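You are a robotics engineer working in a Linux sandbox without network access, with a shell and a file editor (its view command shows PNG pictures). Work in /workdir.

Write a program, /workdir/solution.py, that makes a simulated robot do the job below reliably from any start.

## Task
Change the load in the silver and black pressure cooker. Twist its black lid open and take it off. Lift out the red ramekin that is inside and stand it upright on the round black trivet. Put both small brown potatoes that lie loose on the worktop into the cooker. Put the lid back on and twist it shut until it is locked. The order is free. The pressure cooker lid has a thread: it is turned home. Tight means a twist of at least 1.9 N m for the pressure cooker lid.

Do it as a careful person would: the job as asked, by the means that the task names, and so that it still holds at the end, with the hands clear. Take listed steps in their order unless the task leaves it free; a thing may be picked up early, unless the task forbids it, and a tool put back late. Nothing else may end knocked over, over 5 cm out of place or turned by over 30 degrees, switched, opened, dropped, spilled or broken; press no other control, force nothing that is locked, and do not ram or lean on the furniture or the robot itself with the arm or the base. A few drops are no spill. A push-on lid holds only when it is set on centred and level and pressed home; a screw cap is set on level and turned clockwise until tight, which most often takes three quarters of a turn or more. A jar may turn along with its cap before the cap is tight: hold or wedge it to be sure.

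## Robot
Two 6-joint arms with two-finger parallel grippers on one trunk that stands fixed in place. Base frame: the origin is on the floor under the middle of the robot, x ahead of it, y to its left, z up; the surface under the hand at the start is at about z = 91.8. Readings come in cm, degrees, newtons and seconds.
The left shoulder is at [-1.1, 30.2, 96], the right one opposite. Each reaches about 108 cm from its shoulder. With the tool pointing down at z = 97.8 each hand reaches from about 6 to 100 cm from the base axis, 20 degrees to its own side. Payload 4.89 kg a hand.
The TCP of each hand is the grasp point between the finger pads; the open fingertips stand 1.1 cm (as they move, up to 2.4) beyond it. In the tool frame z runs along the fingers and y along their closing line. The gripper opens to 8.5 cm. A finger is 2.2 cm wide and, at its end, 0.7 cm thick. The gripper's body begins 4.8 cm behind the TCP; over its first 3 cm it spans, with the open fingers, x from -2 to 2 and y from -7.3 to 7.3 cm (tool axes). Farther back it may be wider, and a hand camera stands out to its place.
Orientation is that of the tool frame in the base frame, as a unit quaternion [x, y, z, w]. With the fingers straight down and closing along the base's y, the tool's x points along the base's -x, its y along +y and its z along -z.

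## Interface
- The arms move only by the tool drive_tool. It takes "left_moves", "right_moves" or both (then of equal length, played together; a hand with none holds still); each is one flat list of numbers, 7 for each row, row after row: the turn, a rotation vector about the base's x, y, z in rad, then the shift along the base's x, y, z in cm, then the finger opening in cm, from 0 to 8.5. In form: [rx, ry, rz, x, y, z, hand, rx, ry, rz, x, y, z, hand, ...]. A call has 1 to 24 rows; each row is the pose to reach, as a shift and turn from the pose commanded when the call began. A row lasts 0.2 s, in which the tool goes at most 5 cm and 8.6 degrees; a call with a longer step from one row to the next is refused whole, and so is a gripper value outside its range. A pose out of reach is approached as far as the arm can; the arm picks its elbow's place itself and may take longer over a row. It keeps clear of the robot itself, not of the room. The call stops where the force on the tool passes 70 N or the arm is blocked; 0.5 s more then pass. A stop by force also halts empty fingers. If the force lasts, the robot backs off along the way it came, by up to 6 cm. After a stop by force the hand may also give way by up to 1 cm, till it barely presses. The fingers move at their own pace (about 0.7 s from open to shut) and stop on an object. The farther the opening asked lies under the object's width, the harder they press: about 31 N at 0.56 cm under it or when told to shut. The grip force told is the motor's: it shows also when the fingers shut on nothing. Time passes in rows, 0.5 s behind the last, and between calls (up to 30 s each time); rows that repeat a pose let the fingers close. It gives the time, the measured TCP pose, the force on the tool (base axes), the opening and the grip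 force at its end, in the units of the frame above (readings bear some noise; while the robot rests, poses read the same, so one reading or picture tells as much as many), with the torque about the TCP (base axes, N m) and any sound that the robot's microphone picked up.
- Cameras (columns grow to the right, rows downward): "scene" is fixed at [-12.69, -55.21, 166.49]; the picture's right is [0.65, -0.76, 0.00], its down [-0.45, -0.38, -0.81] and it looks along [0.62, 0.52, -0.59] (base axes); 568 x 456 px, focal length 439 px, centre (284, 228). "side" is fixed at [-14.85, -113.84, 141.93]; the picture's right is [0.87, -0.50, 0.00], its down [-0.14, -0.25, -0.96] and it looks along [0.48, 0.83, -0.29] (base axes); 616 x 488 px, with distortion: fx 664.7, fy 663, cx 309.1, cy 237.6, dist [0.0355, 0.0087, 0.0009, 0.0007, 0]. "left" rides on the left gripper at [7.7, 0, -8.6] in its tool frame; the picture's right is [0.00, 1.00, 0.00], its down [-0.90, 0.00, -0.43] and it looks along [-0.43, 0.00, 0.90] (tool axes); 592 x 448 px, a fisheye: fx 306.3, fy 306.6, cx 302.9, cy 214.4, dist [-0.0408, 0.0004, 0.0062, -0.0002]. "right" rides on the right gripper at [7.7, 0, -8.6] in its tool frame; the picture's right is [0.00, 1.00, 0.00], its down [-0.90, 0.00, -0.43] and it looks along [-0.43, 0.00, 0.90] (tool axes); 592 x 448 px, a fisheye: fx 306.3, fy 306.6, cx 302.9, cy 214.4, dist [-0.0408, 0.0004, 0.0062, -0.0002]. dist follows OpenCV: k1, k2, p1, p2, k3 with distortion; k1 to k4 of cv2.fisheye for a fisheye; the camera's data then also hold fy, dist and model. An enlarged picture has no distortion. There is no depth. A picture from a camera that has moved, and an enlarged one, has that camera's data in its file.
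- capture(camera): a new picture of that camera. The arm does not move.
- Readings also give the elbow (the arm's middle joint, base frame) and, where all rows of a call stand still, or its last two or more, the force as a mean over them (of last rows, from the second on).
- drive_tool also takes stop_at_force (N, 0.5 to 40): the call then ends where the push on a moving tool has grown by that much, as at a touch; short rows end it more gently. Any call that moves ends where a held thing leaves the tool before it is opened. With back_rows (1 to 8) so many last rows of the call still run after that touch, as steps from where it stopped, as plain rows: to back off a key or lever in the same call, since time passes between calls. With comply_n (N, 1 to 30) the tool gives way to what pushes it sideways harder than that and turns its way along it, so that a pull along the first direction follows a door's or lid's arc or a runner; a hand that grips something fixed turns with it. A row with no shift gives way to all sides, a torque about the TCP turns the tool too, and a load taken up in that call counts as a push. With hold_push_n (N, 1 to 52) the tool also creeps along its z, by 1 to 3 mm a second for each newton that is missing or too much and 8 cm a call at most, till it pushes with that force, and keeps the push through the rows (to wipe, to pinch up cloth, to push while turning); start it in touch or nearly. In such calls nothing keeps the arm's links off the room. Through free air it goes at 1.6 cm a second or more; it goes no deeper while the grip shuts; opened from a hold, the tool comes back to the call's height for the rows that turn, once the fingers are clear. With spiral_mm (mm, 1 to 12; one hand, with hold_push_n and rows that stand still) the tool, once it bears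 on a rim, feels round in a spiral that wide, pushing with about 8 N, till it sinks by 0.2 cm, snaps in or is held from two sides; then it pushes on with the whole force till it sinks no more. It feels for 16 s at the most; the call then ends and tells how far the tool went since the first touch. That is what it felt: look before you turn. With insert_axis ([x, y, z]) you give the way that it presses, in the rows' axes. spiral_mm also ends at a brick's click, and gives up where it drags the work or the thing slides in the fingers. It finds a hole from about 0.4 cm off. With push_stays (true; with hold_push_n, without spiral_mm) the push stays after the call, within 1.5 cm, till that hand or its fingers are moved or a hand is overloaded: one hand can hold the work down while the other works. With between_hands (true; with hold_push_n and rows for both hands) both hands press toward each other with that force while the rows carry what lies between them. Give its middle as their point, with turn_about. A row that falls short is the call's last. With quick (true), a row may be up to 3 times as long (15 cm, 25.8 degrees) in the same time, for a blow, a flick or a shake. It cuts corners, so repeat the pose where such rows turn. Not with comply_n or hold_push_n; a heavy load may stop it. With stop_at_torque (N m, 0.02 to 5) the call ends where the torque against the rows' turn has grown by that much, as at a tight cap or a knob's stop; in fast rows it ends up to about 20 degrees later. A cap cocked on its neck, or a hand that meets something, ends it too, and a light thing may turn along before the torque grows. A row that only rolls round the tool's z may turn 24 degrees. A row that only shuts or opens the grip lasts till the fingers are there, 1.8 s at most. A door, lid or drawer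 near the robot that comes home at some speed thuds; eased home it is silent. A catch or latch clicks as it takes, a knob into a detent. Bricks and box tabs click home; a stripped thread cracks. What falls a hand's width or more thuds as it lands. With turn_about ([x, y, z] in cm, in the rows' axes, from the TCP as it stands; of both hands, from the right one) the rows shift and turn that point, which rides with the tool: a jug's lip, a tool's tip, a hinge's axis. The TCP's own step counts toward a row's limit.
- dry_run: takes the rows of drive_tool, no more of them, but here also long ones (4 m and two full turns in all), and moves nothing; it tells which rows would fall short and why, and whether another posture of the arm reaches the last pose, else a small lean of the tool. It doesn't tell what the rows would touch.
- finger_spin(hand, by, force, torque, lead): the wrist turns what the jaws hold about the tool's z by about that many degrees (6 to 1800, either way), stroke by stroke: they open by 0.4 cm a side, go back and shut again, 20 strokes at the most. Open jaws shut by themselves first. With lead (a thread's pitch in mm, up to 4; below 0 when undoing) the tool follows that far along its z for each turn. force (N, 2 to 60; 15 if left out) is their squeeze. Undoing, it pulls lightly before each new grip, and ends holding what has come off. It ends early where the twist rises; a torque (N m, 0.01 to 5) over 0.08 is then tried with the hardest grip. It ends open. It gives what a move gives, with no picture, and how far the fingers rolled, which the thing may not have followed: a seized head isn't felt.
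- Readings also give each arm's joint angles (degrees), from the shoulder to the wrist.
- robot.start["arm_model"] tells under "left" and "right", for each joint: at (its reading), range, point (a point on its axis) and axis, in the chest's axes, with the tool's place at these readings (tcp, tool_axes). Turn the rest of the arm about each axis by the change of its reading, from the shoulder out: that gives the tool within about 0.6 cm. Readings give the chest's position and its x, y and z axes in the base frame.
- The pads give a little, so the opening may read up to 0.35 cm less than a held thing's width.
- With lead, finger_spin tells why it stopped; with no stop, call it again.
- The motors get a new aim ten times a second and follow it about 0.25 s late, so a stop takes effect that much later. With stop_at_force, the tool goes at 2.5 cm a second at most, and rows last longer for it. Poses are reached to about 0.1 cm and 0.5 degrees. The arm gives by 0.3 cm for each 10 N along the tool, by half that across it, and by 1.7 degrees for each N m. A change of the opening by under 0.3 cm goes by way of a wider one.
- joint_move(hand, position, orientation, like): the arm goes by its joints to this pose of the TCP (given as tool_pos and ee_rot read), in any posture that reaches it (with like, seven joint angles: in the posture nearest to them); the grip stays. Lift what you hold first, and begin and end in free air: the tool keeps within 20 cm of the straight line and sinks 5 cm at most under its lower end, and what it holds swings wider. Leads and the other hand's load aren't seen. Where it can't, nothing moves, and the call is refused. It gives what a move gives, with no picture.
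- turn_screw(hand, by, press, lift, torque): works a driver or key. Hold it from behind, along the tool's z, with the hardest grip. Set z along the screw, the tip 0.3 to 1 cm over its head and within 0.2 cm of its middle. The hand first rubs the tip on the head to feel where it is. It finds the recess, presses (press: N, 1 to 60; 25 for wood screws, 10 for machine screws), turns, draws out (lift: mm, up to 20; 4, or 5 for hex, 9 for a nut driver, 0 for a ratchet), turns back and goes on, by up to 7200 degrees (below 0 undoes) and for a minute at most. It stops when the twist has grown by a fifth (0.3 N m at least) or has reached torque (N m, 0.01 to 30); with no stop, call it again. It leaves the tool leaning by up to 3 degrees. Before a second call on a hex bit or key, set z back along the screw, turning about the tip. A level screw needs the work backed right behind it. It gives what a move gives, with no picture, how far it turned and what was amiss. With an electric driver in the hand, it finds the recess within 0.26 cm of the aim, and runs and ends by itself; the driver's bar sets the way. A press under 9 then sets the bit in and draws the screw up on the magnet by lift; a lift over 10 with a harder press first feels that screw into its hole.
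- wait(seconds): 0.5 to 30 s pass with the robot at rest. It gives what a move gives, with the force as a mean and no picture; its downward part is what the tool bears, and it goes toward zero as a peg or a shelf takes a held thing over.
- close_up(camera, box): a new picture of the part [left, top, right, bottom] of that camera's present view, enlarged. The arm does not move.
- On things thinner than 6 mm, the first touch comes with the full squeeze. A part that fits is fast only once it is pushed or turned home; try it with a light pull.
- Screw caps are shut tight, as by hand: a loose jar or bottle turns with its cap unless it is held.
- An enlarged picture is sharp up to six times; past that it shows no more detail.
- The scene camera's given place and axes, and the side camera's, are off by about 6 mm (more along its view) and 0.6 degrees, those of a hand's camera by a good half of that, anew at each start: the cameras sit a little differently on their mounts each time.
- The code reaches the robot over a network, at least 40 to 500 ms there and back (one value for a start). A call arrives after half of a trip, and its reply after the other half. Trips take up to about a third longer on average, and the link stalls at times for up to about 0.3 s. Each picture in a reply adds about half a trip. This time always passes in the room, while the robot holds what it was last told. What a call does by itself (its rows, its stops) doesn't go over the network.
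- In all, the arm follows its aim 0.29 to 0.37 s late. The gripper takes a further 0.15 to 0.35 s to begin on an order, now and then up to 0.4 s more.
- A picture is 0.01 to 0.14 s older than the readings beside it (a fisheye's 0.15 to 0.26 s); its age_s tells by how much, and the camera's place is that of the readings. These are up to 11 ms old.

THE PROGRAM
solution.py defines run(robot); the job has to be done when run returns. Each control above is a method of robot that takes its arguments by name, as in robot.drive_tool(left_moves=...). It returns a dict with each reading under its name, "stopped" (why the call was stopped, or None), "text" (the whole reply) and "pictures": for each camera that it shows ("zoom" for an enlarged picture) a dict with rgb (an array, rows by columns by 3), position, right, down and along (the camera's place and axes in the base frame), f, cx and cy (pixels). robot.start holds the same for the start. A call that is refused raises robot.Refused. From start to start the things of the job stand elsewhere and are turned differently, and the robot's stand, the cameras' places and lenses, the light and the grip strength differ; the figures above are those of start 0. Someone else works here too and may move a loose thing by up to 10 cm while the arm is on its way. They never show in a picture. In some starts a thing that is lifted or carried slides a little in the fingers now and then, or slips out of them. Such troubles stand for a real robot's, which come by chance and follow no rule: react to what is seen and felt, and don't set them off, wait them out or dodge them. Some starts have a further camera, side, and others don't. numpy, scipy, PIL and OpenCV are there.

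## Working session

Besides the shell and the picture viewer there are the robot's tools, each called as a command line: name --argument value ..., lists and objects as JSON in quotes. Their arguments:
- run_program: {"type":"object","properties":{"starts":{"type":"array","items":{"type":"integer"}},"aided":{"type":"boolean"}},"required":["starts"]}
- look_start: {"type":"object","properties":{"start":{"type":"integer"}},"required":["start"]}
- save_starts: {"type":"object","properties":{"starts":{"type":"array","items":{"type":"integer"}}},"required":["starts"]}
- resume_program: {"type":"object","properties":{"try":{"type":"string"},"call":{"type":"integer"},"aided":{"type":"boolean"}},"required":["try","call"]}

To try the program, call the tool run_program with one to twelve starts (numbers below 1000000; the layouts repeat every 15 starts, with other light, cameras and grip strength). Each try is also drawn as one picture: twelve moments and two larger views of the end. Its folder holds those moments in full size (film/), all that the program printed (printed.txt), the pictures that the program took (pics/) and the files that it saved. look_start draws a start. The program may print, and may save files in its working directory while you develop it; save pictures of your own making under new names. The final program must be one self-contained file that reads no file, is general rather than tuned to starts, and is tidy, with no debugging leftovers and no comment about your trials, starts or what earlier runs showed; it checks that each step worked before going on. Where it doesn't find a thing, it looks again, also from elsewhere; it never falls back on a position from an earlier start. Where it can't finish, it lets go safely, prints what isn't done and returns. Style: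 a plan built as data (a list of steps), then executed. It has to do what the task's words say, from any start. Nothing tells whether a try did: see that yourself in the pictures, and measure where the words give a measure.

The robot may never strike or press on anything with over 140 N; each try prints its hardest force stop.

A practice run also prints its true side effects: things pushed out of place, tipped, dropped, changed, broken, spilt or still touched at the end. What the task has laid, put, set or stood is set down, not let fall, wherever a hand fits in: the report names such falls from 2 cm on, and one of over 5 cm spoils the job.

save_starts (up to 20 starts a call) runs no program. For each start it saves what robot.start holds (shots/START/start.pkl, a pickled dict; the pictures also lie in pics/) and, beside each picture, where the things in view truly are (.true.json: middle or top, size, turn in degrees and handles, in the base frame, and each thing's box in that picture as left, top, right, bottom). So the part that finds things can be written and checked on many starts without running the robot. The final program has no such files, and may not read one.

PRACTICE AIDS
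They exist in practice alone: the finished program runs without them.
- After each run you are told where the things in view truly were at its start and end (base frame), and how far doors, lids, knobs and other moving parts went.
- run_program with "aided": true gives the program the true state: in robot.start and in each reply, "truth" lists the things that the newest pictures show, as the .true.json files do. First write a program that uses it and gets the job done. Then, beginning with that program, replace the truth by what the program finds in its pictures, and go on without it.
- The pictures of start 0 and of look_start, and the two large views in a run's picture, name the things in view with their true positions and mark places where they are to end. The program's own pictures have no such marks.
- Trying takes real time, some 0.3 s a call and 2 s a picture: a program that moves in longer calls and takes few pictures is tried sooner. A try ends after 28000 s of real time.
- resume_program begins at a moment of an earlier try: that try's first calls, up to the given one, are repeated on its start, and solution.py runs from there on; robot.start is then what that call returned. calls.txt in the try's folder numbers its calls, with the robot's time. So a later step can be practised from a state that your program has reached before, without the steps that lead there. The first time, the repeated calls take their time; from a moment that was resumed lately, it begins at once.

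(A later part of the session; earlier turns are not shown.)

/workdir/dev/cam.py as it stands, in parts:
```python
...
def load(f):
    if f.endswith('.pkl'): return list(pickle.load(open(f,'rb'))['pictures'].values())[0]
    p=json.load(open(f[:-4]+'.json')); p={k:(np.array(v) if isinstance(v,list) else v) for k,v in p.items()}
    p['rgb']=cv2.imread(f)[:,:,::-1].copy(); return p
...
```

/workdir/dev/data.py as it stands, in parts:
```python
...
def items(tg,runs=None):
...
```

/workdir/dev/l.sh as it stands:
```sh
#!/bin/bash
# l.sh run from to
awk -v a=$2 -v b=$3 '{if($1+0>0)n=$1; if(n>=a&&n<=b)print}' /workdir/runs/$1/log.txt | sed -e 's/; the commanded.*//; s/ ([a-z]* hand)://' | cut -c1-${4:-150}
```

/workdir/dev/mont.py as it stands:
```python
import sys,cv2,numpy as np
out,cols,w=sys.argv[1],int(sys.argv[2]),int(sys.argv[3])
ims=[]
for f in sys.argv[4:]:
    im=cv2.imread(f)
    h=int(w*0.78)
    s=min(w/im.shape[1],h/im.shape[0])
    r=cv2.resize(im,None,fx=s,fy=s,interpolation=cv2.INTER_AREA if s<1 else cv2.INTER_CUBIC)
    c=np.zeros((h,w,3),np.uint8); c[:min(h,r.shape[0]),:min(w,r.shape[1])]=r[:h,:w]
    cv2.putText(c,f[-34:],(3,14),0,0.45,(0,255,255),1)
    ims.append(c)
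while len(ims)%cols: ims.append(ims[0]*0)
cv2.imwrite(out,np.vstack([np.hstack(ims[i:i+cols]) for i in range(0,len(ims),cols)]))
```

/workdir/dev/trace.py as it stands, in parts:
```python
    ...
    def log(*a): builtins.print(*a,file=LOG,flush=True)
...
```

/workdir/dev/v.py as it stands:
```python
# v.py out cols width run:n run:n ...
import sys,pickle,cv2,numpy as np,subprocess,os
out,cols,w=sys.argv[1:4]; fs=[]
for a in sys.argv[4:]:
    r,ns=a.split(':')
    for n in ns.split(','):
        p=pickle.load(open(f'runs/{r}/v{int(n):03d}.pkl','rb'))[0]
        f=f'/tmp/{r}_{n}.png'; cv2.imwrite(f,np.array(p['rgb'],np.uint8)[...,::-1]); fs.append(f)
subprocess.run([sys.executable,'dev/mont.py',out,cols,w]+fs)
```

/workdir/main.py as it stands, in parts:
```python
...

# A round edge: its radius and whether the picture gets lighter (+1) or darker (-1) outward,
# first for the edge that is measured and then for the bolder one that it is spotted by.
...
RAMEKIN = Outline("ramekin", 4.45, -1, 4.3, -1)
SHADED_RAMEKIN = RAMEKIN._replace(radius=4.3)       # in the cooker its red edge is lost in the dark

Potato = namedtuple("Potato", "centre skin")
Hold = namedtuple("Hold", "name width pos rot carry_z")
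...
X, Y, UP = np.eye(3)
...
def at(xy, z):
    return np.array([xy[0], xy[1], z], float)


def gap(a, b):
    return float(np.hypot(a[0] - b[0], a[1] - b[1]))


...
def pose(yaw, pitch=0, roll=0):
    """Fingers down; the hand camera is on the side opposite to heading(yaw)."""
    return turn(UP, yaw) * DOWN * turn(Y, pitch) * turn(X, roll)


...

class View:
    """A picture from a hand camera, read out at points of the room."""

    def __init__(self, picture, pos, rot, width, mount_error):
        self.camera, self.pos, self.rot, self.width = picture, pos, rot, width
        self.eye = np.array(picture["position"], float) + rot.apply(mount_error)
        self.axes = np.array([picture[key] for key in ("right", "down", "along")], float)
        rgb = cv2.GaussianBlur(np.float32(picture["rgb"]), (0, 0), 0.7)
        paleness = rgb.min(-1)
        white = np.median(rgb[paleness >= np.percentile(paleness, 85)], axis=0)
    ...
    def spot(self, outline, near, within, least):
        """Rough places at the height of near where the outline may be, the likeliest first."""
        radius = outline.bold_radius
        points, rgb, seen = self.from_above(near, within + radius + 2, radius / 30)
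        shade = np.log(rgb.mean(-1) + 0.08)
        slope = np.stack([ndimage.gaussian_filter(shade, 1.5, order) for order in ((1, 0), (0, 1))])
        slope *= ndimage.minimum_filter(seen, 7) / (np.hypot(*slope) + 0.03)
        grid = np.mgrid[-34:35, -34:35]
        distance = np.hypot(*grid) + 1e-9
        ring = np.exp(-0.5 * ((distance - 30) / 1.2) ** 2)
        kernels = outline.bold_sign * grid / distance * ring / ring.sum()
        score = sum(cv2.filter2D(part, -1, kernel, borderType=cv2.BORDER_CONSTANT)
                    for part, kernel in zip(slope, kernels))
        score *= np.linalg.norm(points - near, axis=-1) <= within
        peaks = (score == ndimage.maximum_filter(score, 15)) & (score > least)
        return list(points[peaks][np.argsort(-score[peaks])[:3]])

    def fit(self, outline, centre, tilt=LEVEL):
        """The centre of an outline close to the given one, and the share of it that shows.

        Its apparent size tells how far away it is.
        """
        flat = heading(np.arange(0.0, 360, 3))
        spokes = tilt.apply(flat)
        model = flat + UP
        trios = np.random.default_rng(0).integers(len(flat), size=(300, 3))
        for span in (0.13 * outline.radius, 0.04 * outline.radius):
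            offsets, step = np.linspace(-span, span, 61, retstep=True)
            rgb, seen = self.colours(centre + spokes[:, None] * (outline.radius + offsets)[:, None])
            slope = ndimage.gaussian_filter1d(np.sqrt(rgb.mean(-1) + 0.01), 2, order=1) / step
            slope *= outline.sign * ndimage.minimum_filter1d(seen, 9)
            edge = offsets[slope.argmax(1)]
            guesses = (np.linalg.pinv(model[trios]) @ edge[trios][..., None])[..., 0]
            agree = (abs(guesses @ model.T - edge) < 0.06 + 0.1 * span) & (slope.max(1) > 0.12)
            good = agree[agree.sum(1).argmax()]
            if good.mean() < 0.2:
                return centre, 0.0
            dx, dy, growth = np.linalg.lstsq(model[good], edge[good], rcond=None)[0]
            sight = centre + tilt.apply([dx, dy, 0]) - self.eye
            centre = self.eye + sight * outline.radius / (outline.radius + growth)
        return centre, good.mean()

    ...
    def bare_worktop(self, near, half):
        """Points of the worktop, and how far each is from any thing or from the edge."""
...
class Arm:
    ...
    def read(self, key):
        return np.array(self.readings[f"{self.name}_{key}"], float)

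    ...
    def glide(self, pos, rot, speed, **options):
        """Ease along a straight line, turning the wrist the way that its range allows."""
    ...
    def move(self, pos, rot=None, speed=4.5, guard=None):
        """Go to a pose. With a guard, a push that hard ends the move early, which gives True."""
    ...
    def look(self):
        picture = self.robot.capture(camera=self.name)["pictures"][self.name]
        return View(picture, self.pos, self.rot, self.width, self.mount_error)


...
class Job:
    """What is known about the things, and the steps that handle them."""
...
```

```bash
cd /workdir && grep -H "leant" runs/0*/log.txt | cut -c6-150 | head -30; ./py dev/mont.py /tmp/a.png 2 760 start0/pics/000_side.png runs/016_start9/film/06_*.png; ls runs/016_start9/film
```

```text
016_start9/log.txt:101 215.8 l 63.46 52.58 125.95 R 10 0 0 F 0.6 0.3 -0.8 T -0.02 w 8.54 0 the left wrist leant on something, up to 183 N row 4 (
016_start9/log.txt:102 218.4 l 47.71 45.07 125.61 R 4 0 0 F -0.24 -0.19 -0.08 T 0.03 w 8.54 0 the left wrist leant on something, up to 13 N
016_start9/log.txt:126 262.7 l 62.62 52.74 126.31 R 10 0 0 F -0.6 0.7 0.3 T 0.0 w 8.54 0 the left wrist leant on something, up to 99 N hardest pr
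016_start9/log.txt:151 308.2 l 63.41 52.63 126.04 R 10 0 0 F -0.5 0.2 0.6 T 0.04 w 8.54 0 the left wrist leant on something, up to 62 N hardest p
016_start9/log.txt:152 310.8 l 47.99 45.14 125.52 R 4 0 0 F -0.11 -0.18 -0.52 T -0.01 w 8.54 0 the left wrist leant on something, up to 15 N hard
016_start9/log.txt:176 354.1 l 63.34 52.68 125.87 R 11 1 0 F -0.1 -1.1 -0.2 T -0.01 w 8.54 0 the left wrist leant on something, up to 105 N harde
016_start9/log.txt:177 356.8 l 47.84 45.05 125.62 R 4 0 0 F -0.16 -0.02 0.04 T 0.01 w 8.54 0 the left wrist leant on something, up to 13 N hardes
016_start9/log.txt:201 399.6 l 63.42 52.38 126.01 R 10 0 0 F -1.0 0.1 -0.7 T 0.01 w 8.54 0 the left wrist leant on something, up to 37 N hardest 
016_start9/log.txt:202 403.4 l 38.02 29.8 128.67 R 0 -21 0 F -0.06 -0.08 0.18 T -0.01 w 8.54 0 the left wrist leant on something, up to 17 N hard
00_0s.png
01_22s.png
02_53s.png
03_72s.png
04_93s.png
05_119s.png
06_155s.png
07_186s.png
08_224s.png
09_271s.png
10_345s.png
11_404s.png
```

View /tmp/a.png

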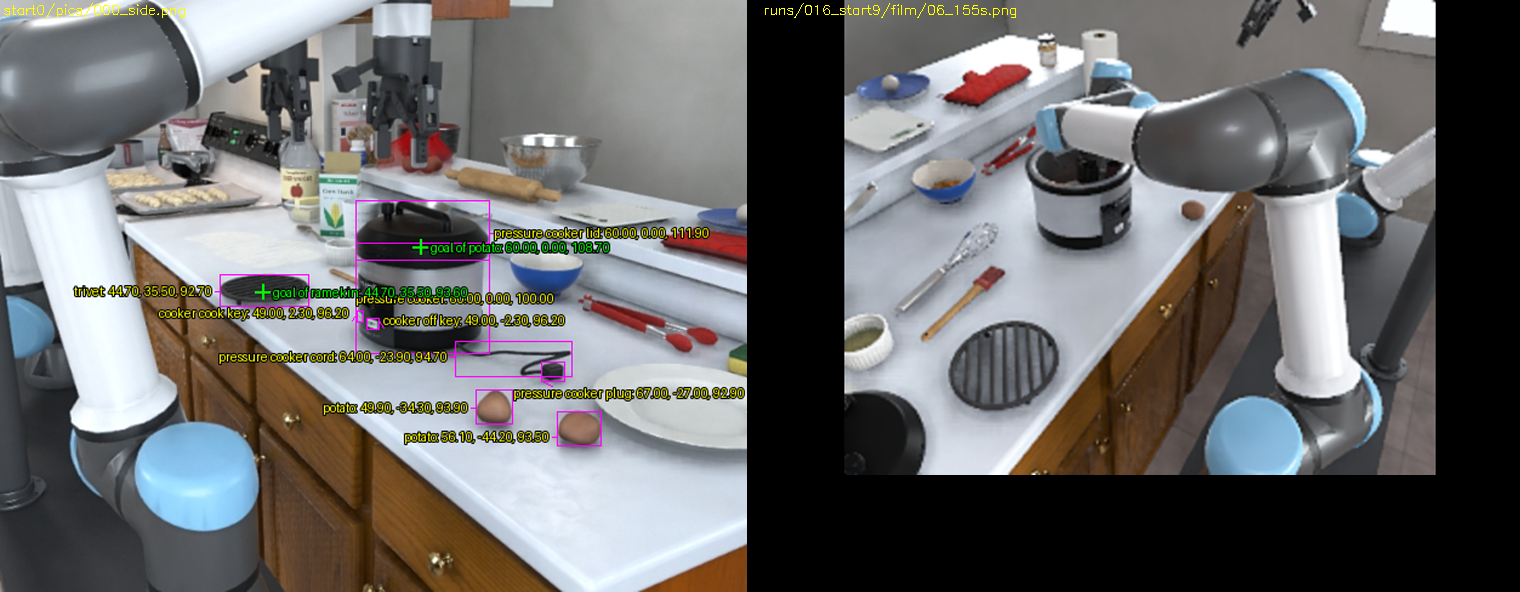

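```bash
cd /workdir && cat main.py > solution.py && cat >> solution.py <<'E'

def run(robot):
    import pickle
    job=Job(robot); l,r=job.arms
    for i,(arm,p,rot) in enumerate([(l,(36,30,128),pose(25,-70)),(l,(42,10,136),pose(35,-70)),(l,(40,60,124),pose(10,-70)),(r,(40,-35,128),pose(-10,-70))]):
        arm.move(np.array(p,float),rot)
        pickle.dump(dict(arm.look().camera),open(f'c{i}.pkl','wb'))
E
```

```text
(no output)
```

run_program --starts '[9]' --aided true

```text
start 9: the program crashed; ended at 6 s after 3 calls; force stops 0; side effects: none; picture: runs/017_start9/film.png
truly, at the start (base frame, cm): pressure cooker middle [60.0, 5.0, 100.0], turned -90.0 degrees; trivet top [47.6, 45.2, 93.6], turned -47.0 degrees; potato middle [39.7, -10.7, 93.5], turned 169.0 degrees; potato middle [52.4, -52.5, 93.9], turned 121.0 degrees; pressure cooker lid middle [60.0, 5.0, 111.9], turned -90.0 degrees; cooker cook key middle [49.0, 7.3, 96.2], slid to -0.0 (shut 0.0, open 0.2); cooker off key middle [49.0, 2.7, 96.2], slid to -0.0 (shut 0.0, open 0.2)
truly, at the end (base frame, cm): pressure cooker middle [60.0, 5.0, 100.0], turned -90.0 degrees; trivet top [47.6, 45.2, 93.6], turned -47.0 degrees; potato middle [39.7, -10.7, 93.5], turned 169.0 degrees; potato middle [52.4, -52.5, 93.9], turned 121.0 degrees; pressure cooker lid middle [60.0, 5.0, 111.9], turned -90.0 degrees; cooker cook key middle [49.0, 7.3, 96.2], slid to -0.0 (shut 0.0, open 0.2); trivet middle [47.6, 45.2, 92.7], turned -47.0 degrees; cooker off key middle [49.0, 2.7, 96.2], slid to -0.0 (shut 0.0, open 0.2)
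truly, parts that move: cooker cook key slides from 0 (shut) to 2 (open) mm: -0 at the start, -0 to -0 on the way, -0 at the end; cooker off key slides from 0 (shut) to 2 (open) mm: -0 at the start, -0 to -0 on the way, -0 at the end
Traceback (most recent call last):
  File "solution.py", line 1016, in run
    arm.move(np.array(p,float),rot)
    ~~~~~~~~^^^^^^^^^^^^^^^^^^^^^^^
  File "solution.py", line 374, in move
    require(np.linalg.norm(self.pos - pos) < 1.5, f"the {self.name} arm fell short")
    ~~~~~~~^^^^^^^^^^^^^^^^^^^^^^^^^^^^^^^^^^^^^^^^^^^^^^^^^^^^^^^^^^^^^^^^^^^^^^^^^
  File "solution.py", line 56, in require
    raise Trouble(complaint)
<run_path>.Trouble: the left arm fell short
```

```bash
cd /workdir && ./mk && ./py -c "
import pickle,cv2,numpy as np
ims=[np.array(pickle.load(open(f'runs/017_start9/c{i}.pkl','rb'))['rgb'],np.uint8)[...,::-1] for i in range(4)]
cv2.imwrite('/tmp/a.png',np.vstack([np.hstack(ims[:2]),np.hstack(ims[2:])]))"
```

```text
Traceback (most recent call last):
  File "<string>", line 3, in <module>
    ims=[np.array(pickle.load(open(f'runs/017_start9/c{i}.pkl','rb'))['rgb'],np.uint8)[...,::-1] for i in range(4)]
                              ~~~~^^^^^^^^^^^^^^^^^^^^^^^^^^^^^^^^^^
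FileNotFoundError: [Errno 2] No such file or directory: 'runs/017_start9/c1.pkl'
```

View /tmp/a.png

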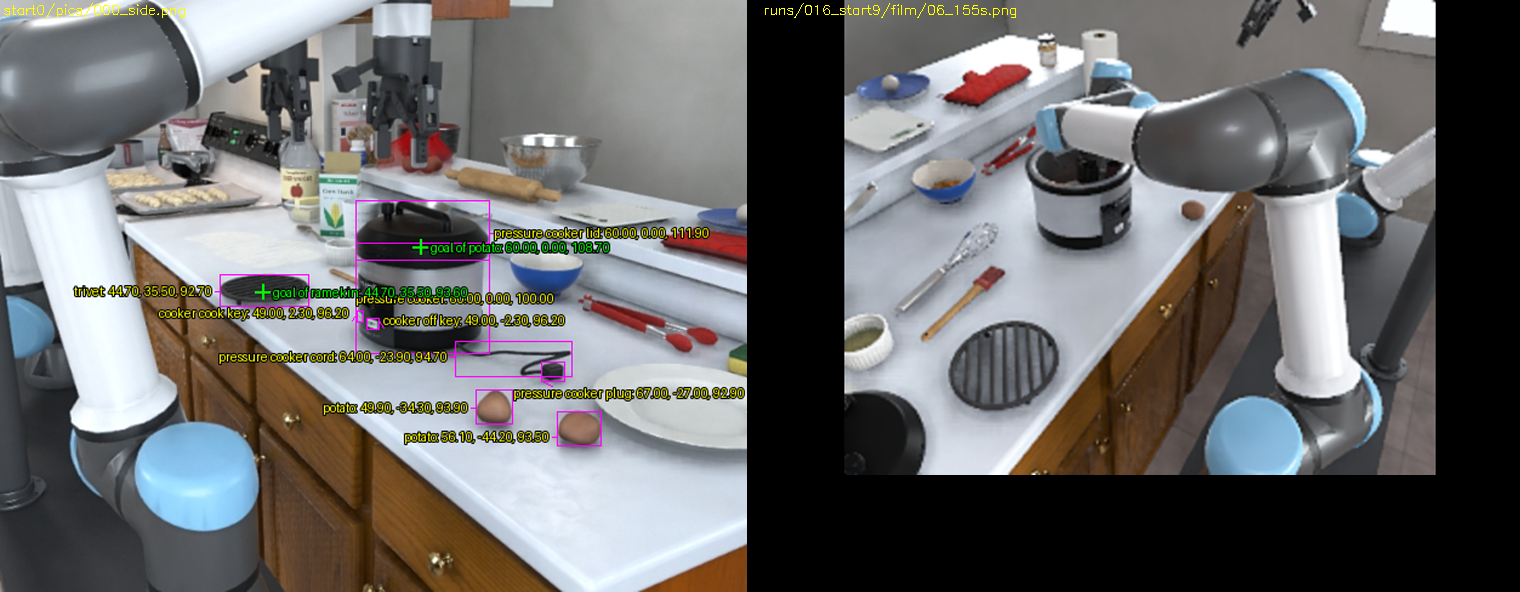

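```bash
cd /workdir && cat main.py > solution.py && cat >> solution.py <<'E'

def run(robot):
    import pickle
    job=Job(robot); l,r=job.arms
    for i,(arm,p,rot) in enumerate([(l,(44,40,128),pose(10,-70)),(l,(48,62,124),pose(10,-70)),(l,(52,24,134),pose(5,-70)),(r,(46,-35,128),pose(10,-70))]):
        print(arm.glide(np.array(p,float),rot,4))
        pickle.dump(dict(arm.look().camera),open(f'c{i}.pkl','wb'))
E
```

```text
(no output)
```

run_program --starts '[9]' --aided true

```text
start 9: the program ran to its end; ended at 18 s after 8 calls; force stops 0; side effects: none; picture: runs/018_start9/film.png
truly, at the start (base frame, cm): pressure cooker middle [60.0, 5.0, 100.0], turned -90.0 degrees; trivet top [47.6, 45.2, 93.6], turned -47.0 degrees; potato middle [39.7, -10.7, 93.5], turned 169.0 degrees; potato middle [52.4, -52.5, 93.9], turned 121.0 degrees; pressure cooker lid middle [60.0, 5.0, 111.9], turned -90.0 degrees; cooker cook key middle [49.0, 7.3, 96.2], slid to -0.0 (shut 0.0, open 0.2); cooker off key middle [49.0, 2.7, 96.2], slid to -0.0 (shut 0.0, open 0.2)
truly, at the end (base frame, cm): pressure cooker middle [60.0, 5.0, 100.0], turned -90.0 degrees; trivet top [47.6, 45.2, 93.6], turned -47.0 degrees; potato middle [39.7, -10.7, 93.5], turned 169.0 degrees; potato middle [52.4, -52.5, 93.9], turned 121.0 degrees; pressure cooker lid middle [60.0, 5.0, 111.9], turned -90.0 degrees; pressure cooker cord middle [64.0, -18.9, 94.7]; cooker cook key middle [49.0, 7.3, 96.2], slid to -0.0 (shut 0.0, open 0.2); pressure cooker plug middle [67.0, -22.0, 92.9], turned -90.0 degrees; cooker off key middle [49.0, 2.7, 96.2], slid to -0.0 (shut 0.0, open 0.2)
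truly, parts that move: cooker cook key slides from 0 (shut) to 2 (open) mm: -0 at the start, -0 to -0 on the way, -0 at the end; cooker off key slides from 0 (shut) to 2 (open) mm: -0 at the start, -0 to -0 on the way, -0 at the end; corn starch box flap turns from 0 (shut) to 170 (open) degrees: 100 at the start, 100 to 100 on the way, 100 at the end
```

```bash
cd /workdir && ./mk && ./py -c "
import pickle,cv2,numpy as np
ims=[np.array(pickle.load(open(f'runs/018_start9/c{i}.pkl','rb'))['rgb'],np.uint8)[...,::-1] for i in range(4)]
cv2.imwrite('/tmp/b.png',np.vstack([np.hstack(ims[:2]),np.hstack(ims[2:])]))"
```

```text
(no output)
```

View /tmp/b.png

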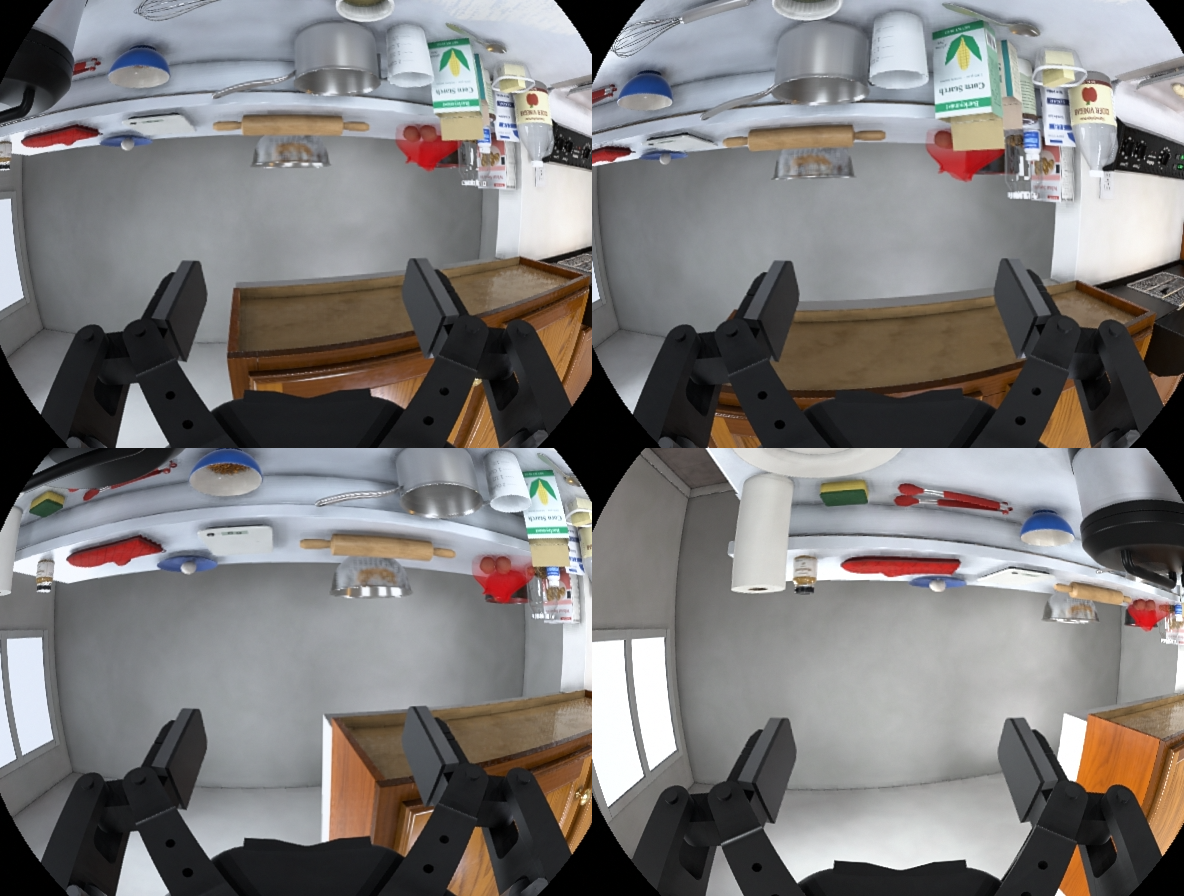

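```bash
cd /workdir && cat > /tmp/t.py <<'E'
import pickle,cv2,numpy as np
C=[pickle.load(open(f'runs/018_start9/c{i}.pkl','rb')) for i in range(4)]
def ray(i,u,v):
    c=C[i];K=np.array([[c['f'],0,c['cx']],[0,c['fy'],c['cy']],[0,0,1.]])
    x,y=cv2.fisheye.undistortPoints(np.array([[[u,v]]],float),K,np.array(c['dist'],float))[0,0]
    d=x*np.array(c['right'])+y*np.array(c['down'])+np.array(c['along']);return np.array(c['position']),d/np.linalg.norm(d)
def tri(o):
    A=0;b=0
    for a in o:
        p,d=ray(*a);M=np.eye(3)-np.outer(d,d);A=A+M;b=b+M@p
    return np.linalg.solve(A,b).round(1)
print('front',tri([(0,228,354),(2,377,337),(3,573,290)]),'back',tri([(0,234,289),(2,331,273),(3,497,266)]))
print('starch top',tri([(0,460,140),(1,385,150),(2,548,120)]),'pan',tri([(0,335,85),(1,228,90),(2,440,52)]),'towel',tri([(3,165,140),(2,2,143)]))
p,d=ray(2,584,374); print('knob',[(p+d*(x-p[0])/d[0]).round() for x in (68,70,72)])
E
./py /tmp/t.py
```

```text
front [ 69.9  34.2 146.1] back [ 99.6  34.1 146.7]
starch top [ 87.7  83.8 113.1] pan [ 92.1  55.6 102.2] towel [ 98.9 -55.3 114. ]
knob [array([ 68.,  85., 167.]), array([ 70.,  90., 169.]), array([ 72.,  94., 172.])]
```

```bash
cd /workdir; for s in 0 3 4; do grep -A22 -m1 "slipped" runs/016_start$s/log.txt | grep -E "look|find lid|bar_yaw|truth" | sed -e "s/.*\(('er lid'[^)]*)\).*/\1/" | cut -c1-110; done; dev/l.sh 016_start6 82 88 120 | grep -v truth
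```

```text
('er lid', [57.9, 34.8, 95.5], 48.0, 162)
   47 look locate look_down
   . find lid (52.55 61.22 109.88) 18 0.55 -> None  
   . find lid (52.55 61.22 93.38) 18 0.55 -> None  
     truth ('cooker', [60.0, 0.0, 100.0], -90.0, 0) ('amekin', [60.0, 0.0, 97.1], -90.0, 0) ('potato', [56.1, 
   49 look sightings survey
     truth ('cooker', [60.0, 0.0, 100.0], -90.0, 0) ('amekin', [60.0, 0.0, 97.1], -90.0, 0) ('potato', [56.1, 
   51 look locate look_down
   . bar_yaw (60.09 -0.09 108.45) -> None  
   . find lid (58.36 0.13 109.88) 18 0.55 -> None  
   . find lid (58.36 0.13 93.38) 18 0.55 -> None  
     truth ('cooker', [60.0, 0.0, 100.0], -90.0, 0) ('amekin', [60.0, 0.0, 97.1], -90.0, 0) ('potato', [56.1, 
   53 look locate look_down
   . bar_yaw (60.06 -0.05 108.48) -> None  
     truth ('cooker', [60.0, -5.0, 100.0], -90.0, 0) ('potato', [60.0, -0.9, 96.5], 70.0, 27) ('potato', [60.2
   174 look locate look_down
   . bar_yaw (59.91 -5.10 108.47) -> None  
   . find lid (59.87 -5.21 109.87) 18 0.55 -> None  
   . find lid (59.87 -5.21 93.37) 18 0.55 -> None  
     truth ('cooker', [60.0, -5.0, 100.0], -90.0, 0) ('amekin', [44.8, 43.8, 95.9], -47.0, 0) ('potato', [60.0
   176 look sightings survey
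     truth ('cooker', [60.0, -5.0, 100.0], -90.0, 0) ('potato', [60.0, -0.9, 96.5], 70.0, 27) ('potato', [60.2
   178 look locate look_down
   . bar_yaw (59.96 -5.09 108.48) -> None  
   . find lid (58.37 -4.63 109.87) 18 0.55 -> None  
   . find lid (58.37 -4.63 93.37) 18 0.55 -> None  
('er lid', [59.7, 42.7, 100.8], -55.0, 5)
   180 look locate look_down
('er lid', [58.7, 32.5, 100.1], -54.0, 21)
   171 look locate look_down
   . bar_yaw (60.06 -0.08 108.46) -> None  
   . find lid (60.30 -0.07 109.87) 18 0.55 -> None  
   . find lid (60.30 -0.07 93.37) 18 0.55 -> None  
     truth ('cooker', [60.0, 0.0, 100.0], -90.0, 0) ('amekin', [50.0, 36.0, 95.9], -50.0, 0) ('potato', [60.0,
   173 look sightings survey
('er lid', [58.7, 32.5, 100.1], -54.0, 21)
   175 look locate look_down
   . bar_yaw (60.07 -0.10 108.44) -> None  
   . find lid (58.66 -0.26 109.87) 18 0.55 -> None  
   . find lid (58.66 -0.26 93.37) 18 0.55 -> None  
     truth ('cooker', [60.0, 0.0, 100.0], -90.0, 0) ('amekin', [50.0, 36.0, 95.9], -50.0, 0) ('potato', [60.0,
   177 look locate look_down
82 182.7 l 63.91 0.54 99.43 R -143 15 0 F 0.05 0.06 -0.12 T 0.0 w 4.73 0 
83 183.8 l 63.91 0.54 99.43 R -143 15 0 F 0.02 -0.06 0.15 T 0.01 w 4.73 0 
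84 185.3 l 63.72 0.49 99.84 R -143 15 0 F -0.29 0.19 0.14 T -0.02 w 3.02 0 
85 187.1 l 63.72 0.48 99.86 R -144 15 0 F -0.16 -0.08 0.37 T -0.02 w 0.67 31 
86 189.4 l 63.71 0.54 104.88 R -144 15 0 F -0.24 0.1 -1.94 T -0.03 w 0.67 31 
!! INJECT ['ramekin', 'move_ramekin', 'up', 0.5]
87 191.8 l 63.74 0.63 117.36 R -144 15 0 F 0.05 -0.13 0.02 T 0.0 w 0.0 23 
!! Trying to stand the ramekin on the trivet: the ramekin slipped out of the fingers.
== let_go
== move_ramekin
88 193.7 l 63.61 0.58 125.95 R -144 15 0 F -0.3 0.17 0.11 T -0.02 w 0.0 24 
```

```bash
cd /workdir && dev/l.sh 016_start6 68 71 140 | grep -v truth; dev/l.sh 016_start3 180 194 100 | grep -v -E "truth|109.87\) 18"| cut -c1-90 | head -24;  ./py dev/v.py /tmp/a.png 3 500 016_start3:180,182 016_start4:177 016_start9:78,86 016_start8:$(ls runs/016_start8 | grep -E "v0(79|8)" | head -1 | tr -dc 0-9)
```

```text
68 146.3 l 63.56 -0.07 99.69 R -120 15 0 F 0.12 0.05 -0.3 T -0.02 w 3.01 0 
69 148.1 l 63.56 -0.08 99.7 R -120 15 0 F -0.04 -0.33 0.17 T -0.03 w 0.73 31 
70 150.7 l 63.48 -0.05 104.67 R -120 15 0 F -0.13 0.21 0.21 T -0.02 w 0.0 23 row 8 the held thing left the tool
71 152.5 l 63.48 -0.05 104.67 R -120 15 0 F 0.11 -0.04 0.09 T -0.01 w 0.0 23 
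!! Trying to stand the ramekin on the trivet: the ramekin slipped out of the fingers.
== let_go
   180 look locate look_down
   . find lid (62.15 44.80 93.37) 18 0.55 -> None  
181 437.5 l 60.75 40.52 125.85 R -53 0 0 F 0.09 -0.37 -0.13 T 0.04 w 8.53 0 
   182 look locate look_down
   . bar_yaw (60.14 42.10 94.57) -> 124.00  
   . find lid (60.63 40.65 93.37) 18 0.55 -> (60.14 42.10 94.57)  
   . bar_yaw (60.14 42.10 94.57) -> 124.00  
183 441.7 l 60.18 42.19 104.63 R -56 0 0 F -0.11 0.05 -0.04 T -0.04 w 4.48 0 
   184 look close_cooker grip_lid
   . find lid (60.14 42.10 94.57) 3 0.35 -> None  
185 445.2 l 60.34 41.8 125.84 R -53 0 0 F -0.05 0.32 0.37 T 0.0 w 4.5 0 
186 447.4 l 60.34 41.8 125.84 R -53 0 0 F -0.09 0.03 0.05 T 0.02 w 8.54 0 
   187 look locate look_down
   . bar_yaw (60.21 41.85 94.41) -> 125.00  
   . find lid (60.14 42.10 93.37) 18 0.55 -> (60.21 41.85 94.41)  
   . bar_yaw (60.21 41.85 94.41) -> 125.00  
188 451.8 l 60.22 41.84 104.25 R -55 0 0 F 0.23 0.01 -0.39 T -0.01 w 4.53 0 
   189 look close_cooker grip_lid
   . find lid (60.21 41.85 94.41) 3 0.35 -> None  
190 455.4 l 60.44 41.44 125.92 R -53 0 0 F -0.22 -0.06 0.31 T -0.02 w 4.53 0 
191 457.4 l 60.42 41.47 126.0 R -53 0 0 F 0.19 0.08 0.03 T 0.01 w 8.53 0 
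   192 look locate look_down
   . bar_yaw (60.28 41.89 94.27) -> 124.00  
   . find lid (60.21 41.85 93.37) 18 0.55 -> (60.28 41.89 94.27)  
```

View /tmp/a.png

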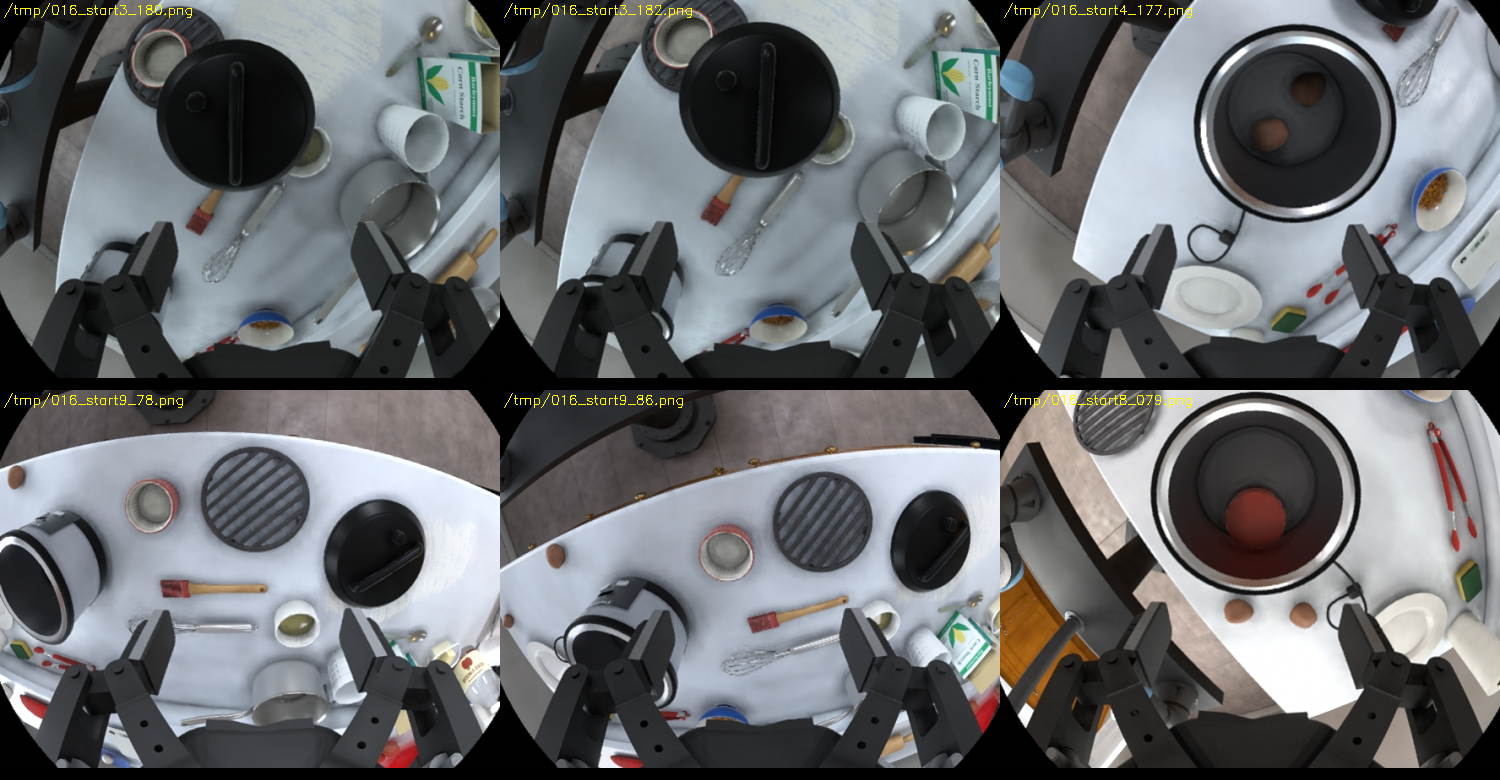

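```bash
cd /workdir && cat > dev/views.py <<'E'
# views(runglob, who) -> (run, n, View, truth dict name->list[(centre,yaw,tilt)], who)
import sys,glob,pickle,re,os,numpy as np
sys.path.insert(0,'/workdir'); import main as M
from main import *
def views(g,who=None):
    for d in sorted(glob.glob('/workdir/runs/'+g)):
        T={};last=None
        for l in open(d+'/log.txt'):
            if l.startswith('     truth'):
                last={}
                for t in re.findall(r"\('[^)]*\)",l):
                    t=eval(t); last.setdefault(t[0],[]).append((np.array(t[1]),t[2],t[3]))
            m=re.match(r'\s+(\d+) look',l)
            if m: T[int(m.group(1))]=last or {}; last=None
        for n in T:
            p,pos,q,w,err,wh=pickle.load(open(f'{d}/v{n:03d}.pkl','rb'))
            if who is None or any(x in wh for x in who): yield os.path.basename(d),n,View(p,pos,Rotation.from_quat(q),w,err),T[n],wh
E
cat > /tmp/p.py <<'E'
s=open('/workdir/main.py').read()
def rep(a,b,n=1):
    global s
    assert s.count(a)==n,(s.count(a),a)
    s=s.replace(a,b)
a=s.index('# A round edge'); b=s.index('Potato = namedtuple')
s=s[:a]+s[b:]
rep('''class View:
''','''def lightness(rgb):
    return rgb.mean(-1)


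def redness(rgb):
    return np.clip(1 - (rgb[..., 1] + 0.05) / (rgb[..., 0] + 0.05), 0.05, 1)


# A round edge: the shade that shows it, its radius and whether the shade grows (+1) or falls (-1)
# outward, first for the edge that is measured and then for the bolder one that it is spotted by.
Outline = namedtuple("Outline", "name shade radius sign bold_radius bold_sign")
LID = Outline("lid", lightness, 11.32, +1, 11.32, +1)
RIM = Outline("open cooker", lightness, 10.8, -1, 9.6, +1)
TRIVET = Outline("trivet", lightness, 9.0, +1, 9.0, +1)
RAMEKIN = Outline("ramekin", redness, 4.1, +1, 4.1, +1)
RAMEKIN_INSIDE = Outline("ramekin", lightness, 4.3, -1, 4.3, -1)


class View:
''')
rep('''        shade = np.log(rgb.mean(-1) + 0.08)''','''        shade = np.log(outline.shade(rgb) + 0.08)''')
rep('''np.sqrt(rgb.mean(-1) + 0.01), 2''','''np.sqrt(outline.shade(rgb) + 0.01), 2''')
s=s.replace('SHADED_RAMEKIN','RAMEKIN_INSIDE')
open('/workdir/main.py','w').write(s)
E
./py /tmp/p.py; cat > /tmp/q.py <<'E'
import sys; sys.path.insert(0,'dev')
from views import *
res={}
for r,n,v,T,wh in views('01[56]_*',['move_ramekin','check_ramekin']):
    if 'amekin' not in T: continue
    c,_,tilt=T['amekin'][0]; top=c+2.3*UP
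    if gap(v.eye,top)>22 or tilt>10: continue
    k=('pot' if c[2]>96.5 else 'trivet' if c[2]>95 else 'top')+('-near' if v.pos[2]<112 else '')
    g=v.spot(RAMEKIN,top+[1,1,0],6,0.15)
    fits=[v.fit(RAMEKIN,x) for x in g] or [(top*np.nan,0)]
    f,sh=max(fits,key=lambda x:x[1])
    res.setdefault(k,[]).append((gap(f,top),f[2]-top[2],sh))
for k,a in res.items():
    a=np.array(a); print(k,len(a),*[np.nanpercentile(a[:,i],[0,10,50,90,100]).round(2) for i in range(3)],sep='\n   ')
E
./py /tmp/q.py; cat > /tmp/q2.py <<'E'
import sys; sys.path.insert(0,'dev')
from views import *
o=[]
for r,n,v,T,wh in views('01[56]_*',['find_room']):
    p,room=v.bare_worktop(at(v.pos+15*X,91.8),60)
    big=room>8
    o.append(round((p[...,0]-room)[big].min()-T['cooker'][0][0][0],1))
print(*o)
E
./py /tmp/q2.py
```

```text
pot
   29
   [0.04 0.1  0.17 0.29 0.31]
   [1.22 1.29 1.41 1.59 1.66]
   [0.73 0.78 0.88 0.92 0.93]
pot-near
   50
   [0.01 0.04 0.18 0.27 0.38]
   [0.06 0.19 0.55 0.67 0.74]
   [0.   0.33 0.58 0.78 0.82]
trivet
   67
   [0.02 0.08 0.17 0.28 0.34]
   [0.6  0.85 1.08 1.22 1.35]
   [0.71 0.74 0.8  0.86 0.88]
trivet-near
   3
   [0.2  0.21 0.25 0.29 0.29]
   [0.66 0.67 0.68 0.69 0.69]
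   [0.57 0.57 0.59 0.6  0.6 ]
top
   40
   [0.03 0.14 0.32 0.43 0.46]
   [-0.02  0.13  0.63  0.94  1.06]
   [0.35 0.41 0.74 0.88 0.91]
-24.9 -24.4 -23.7 -24.1 -23.8 -23.4 -24.0 -23.9 -22.4 -23.7 -23.9 -23.7 -23.8 -22.9 -24.0 -23.8 -24.0 -23.4 -23.3 -22.8 -24.0 -23.0 -24.1 -23.9
```

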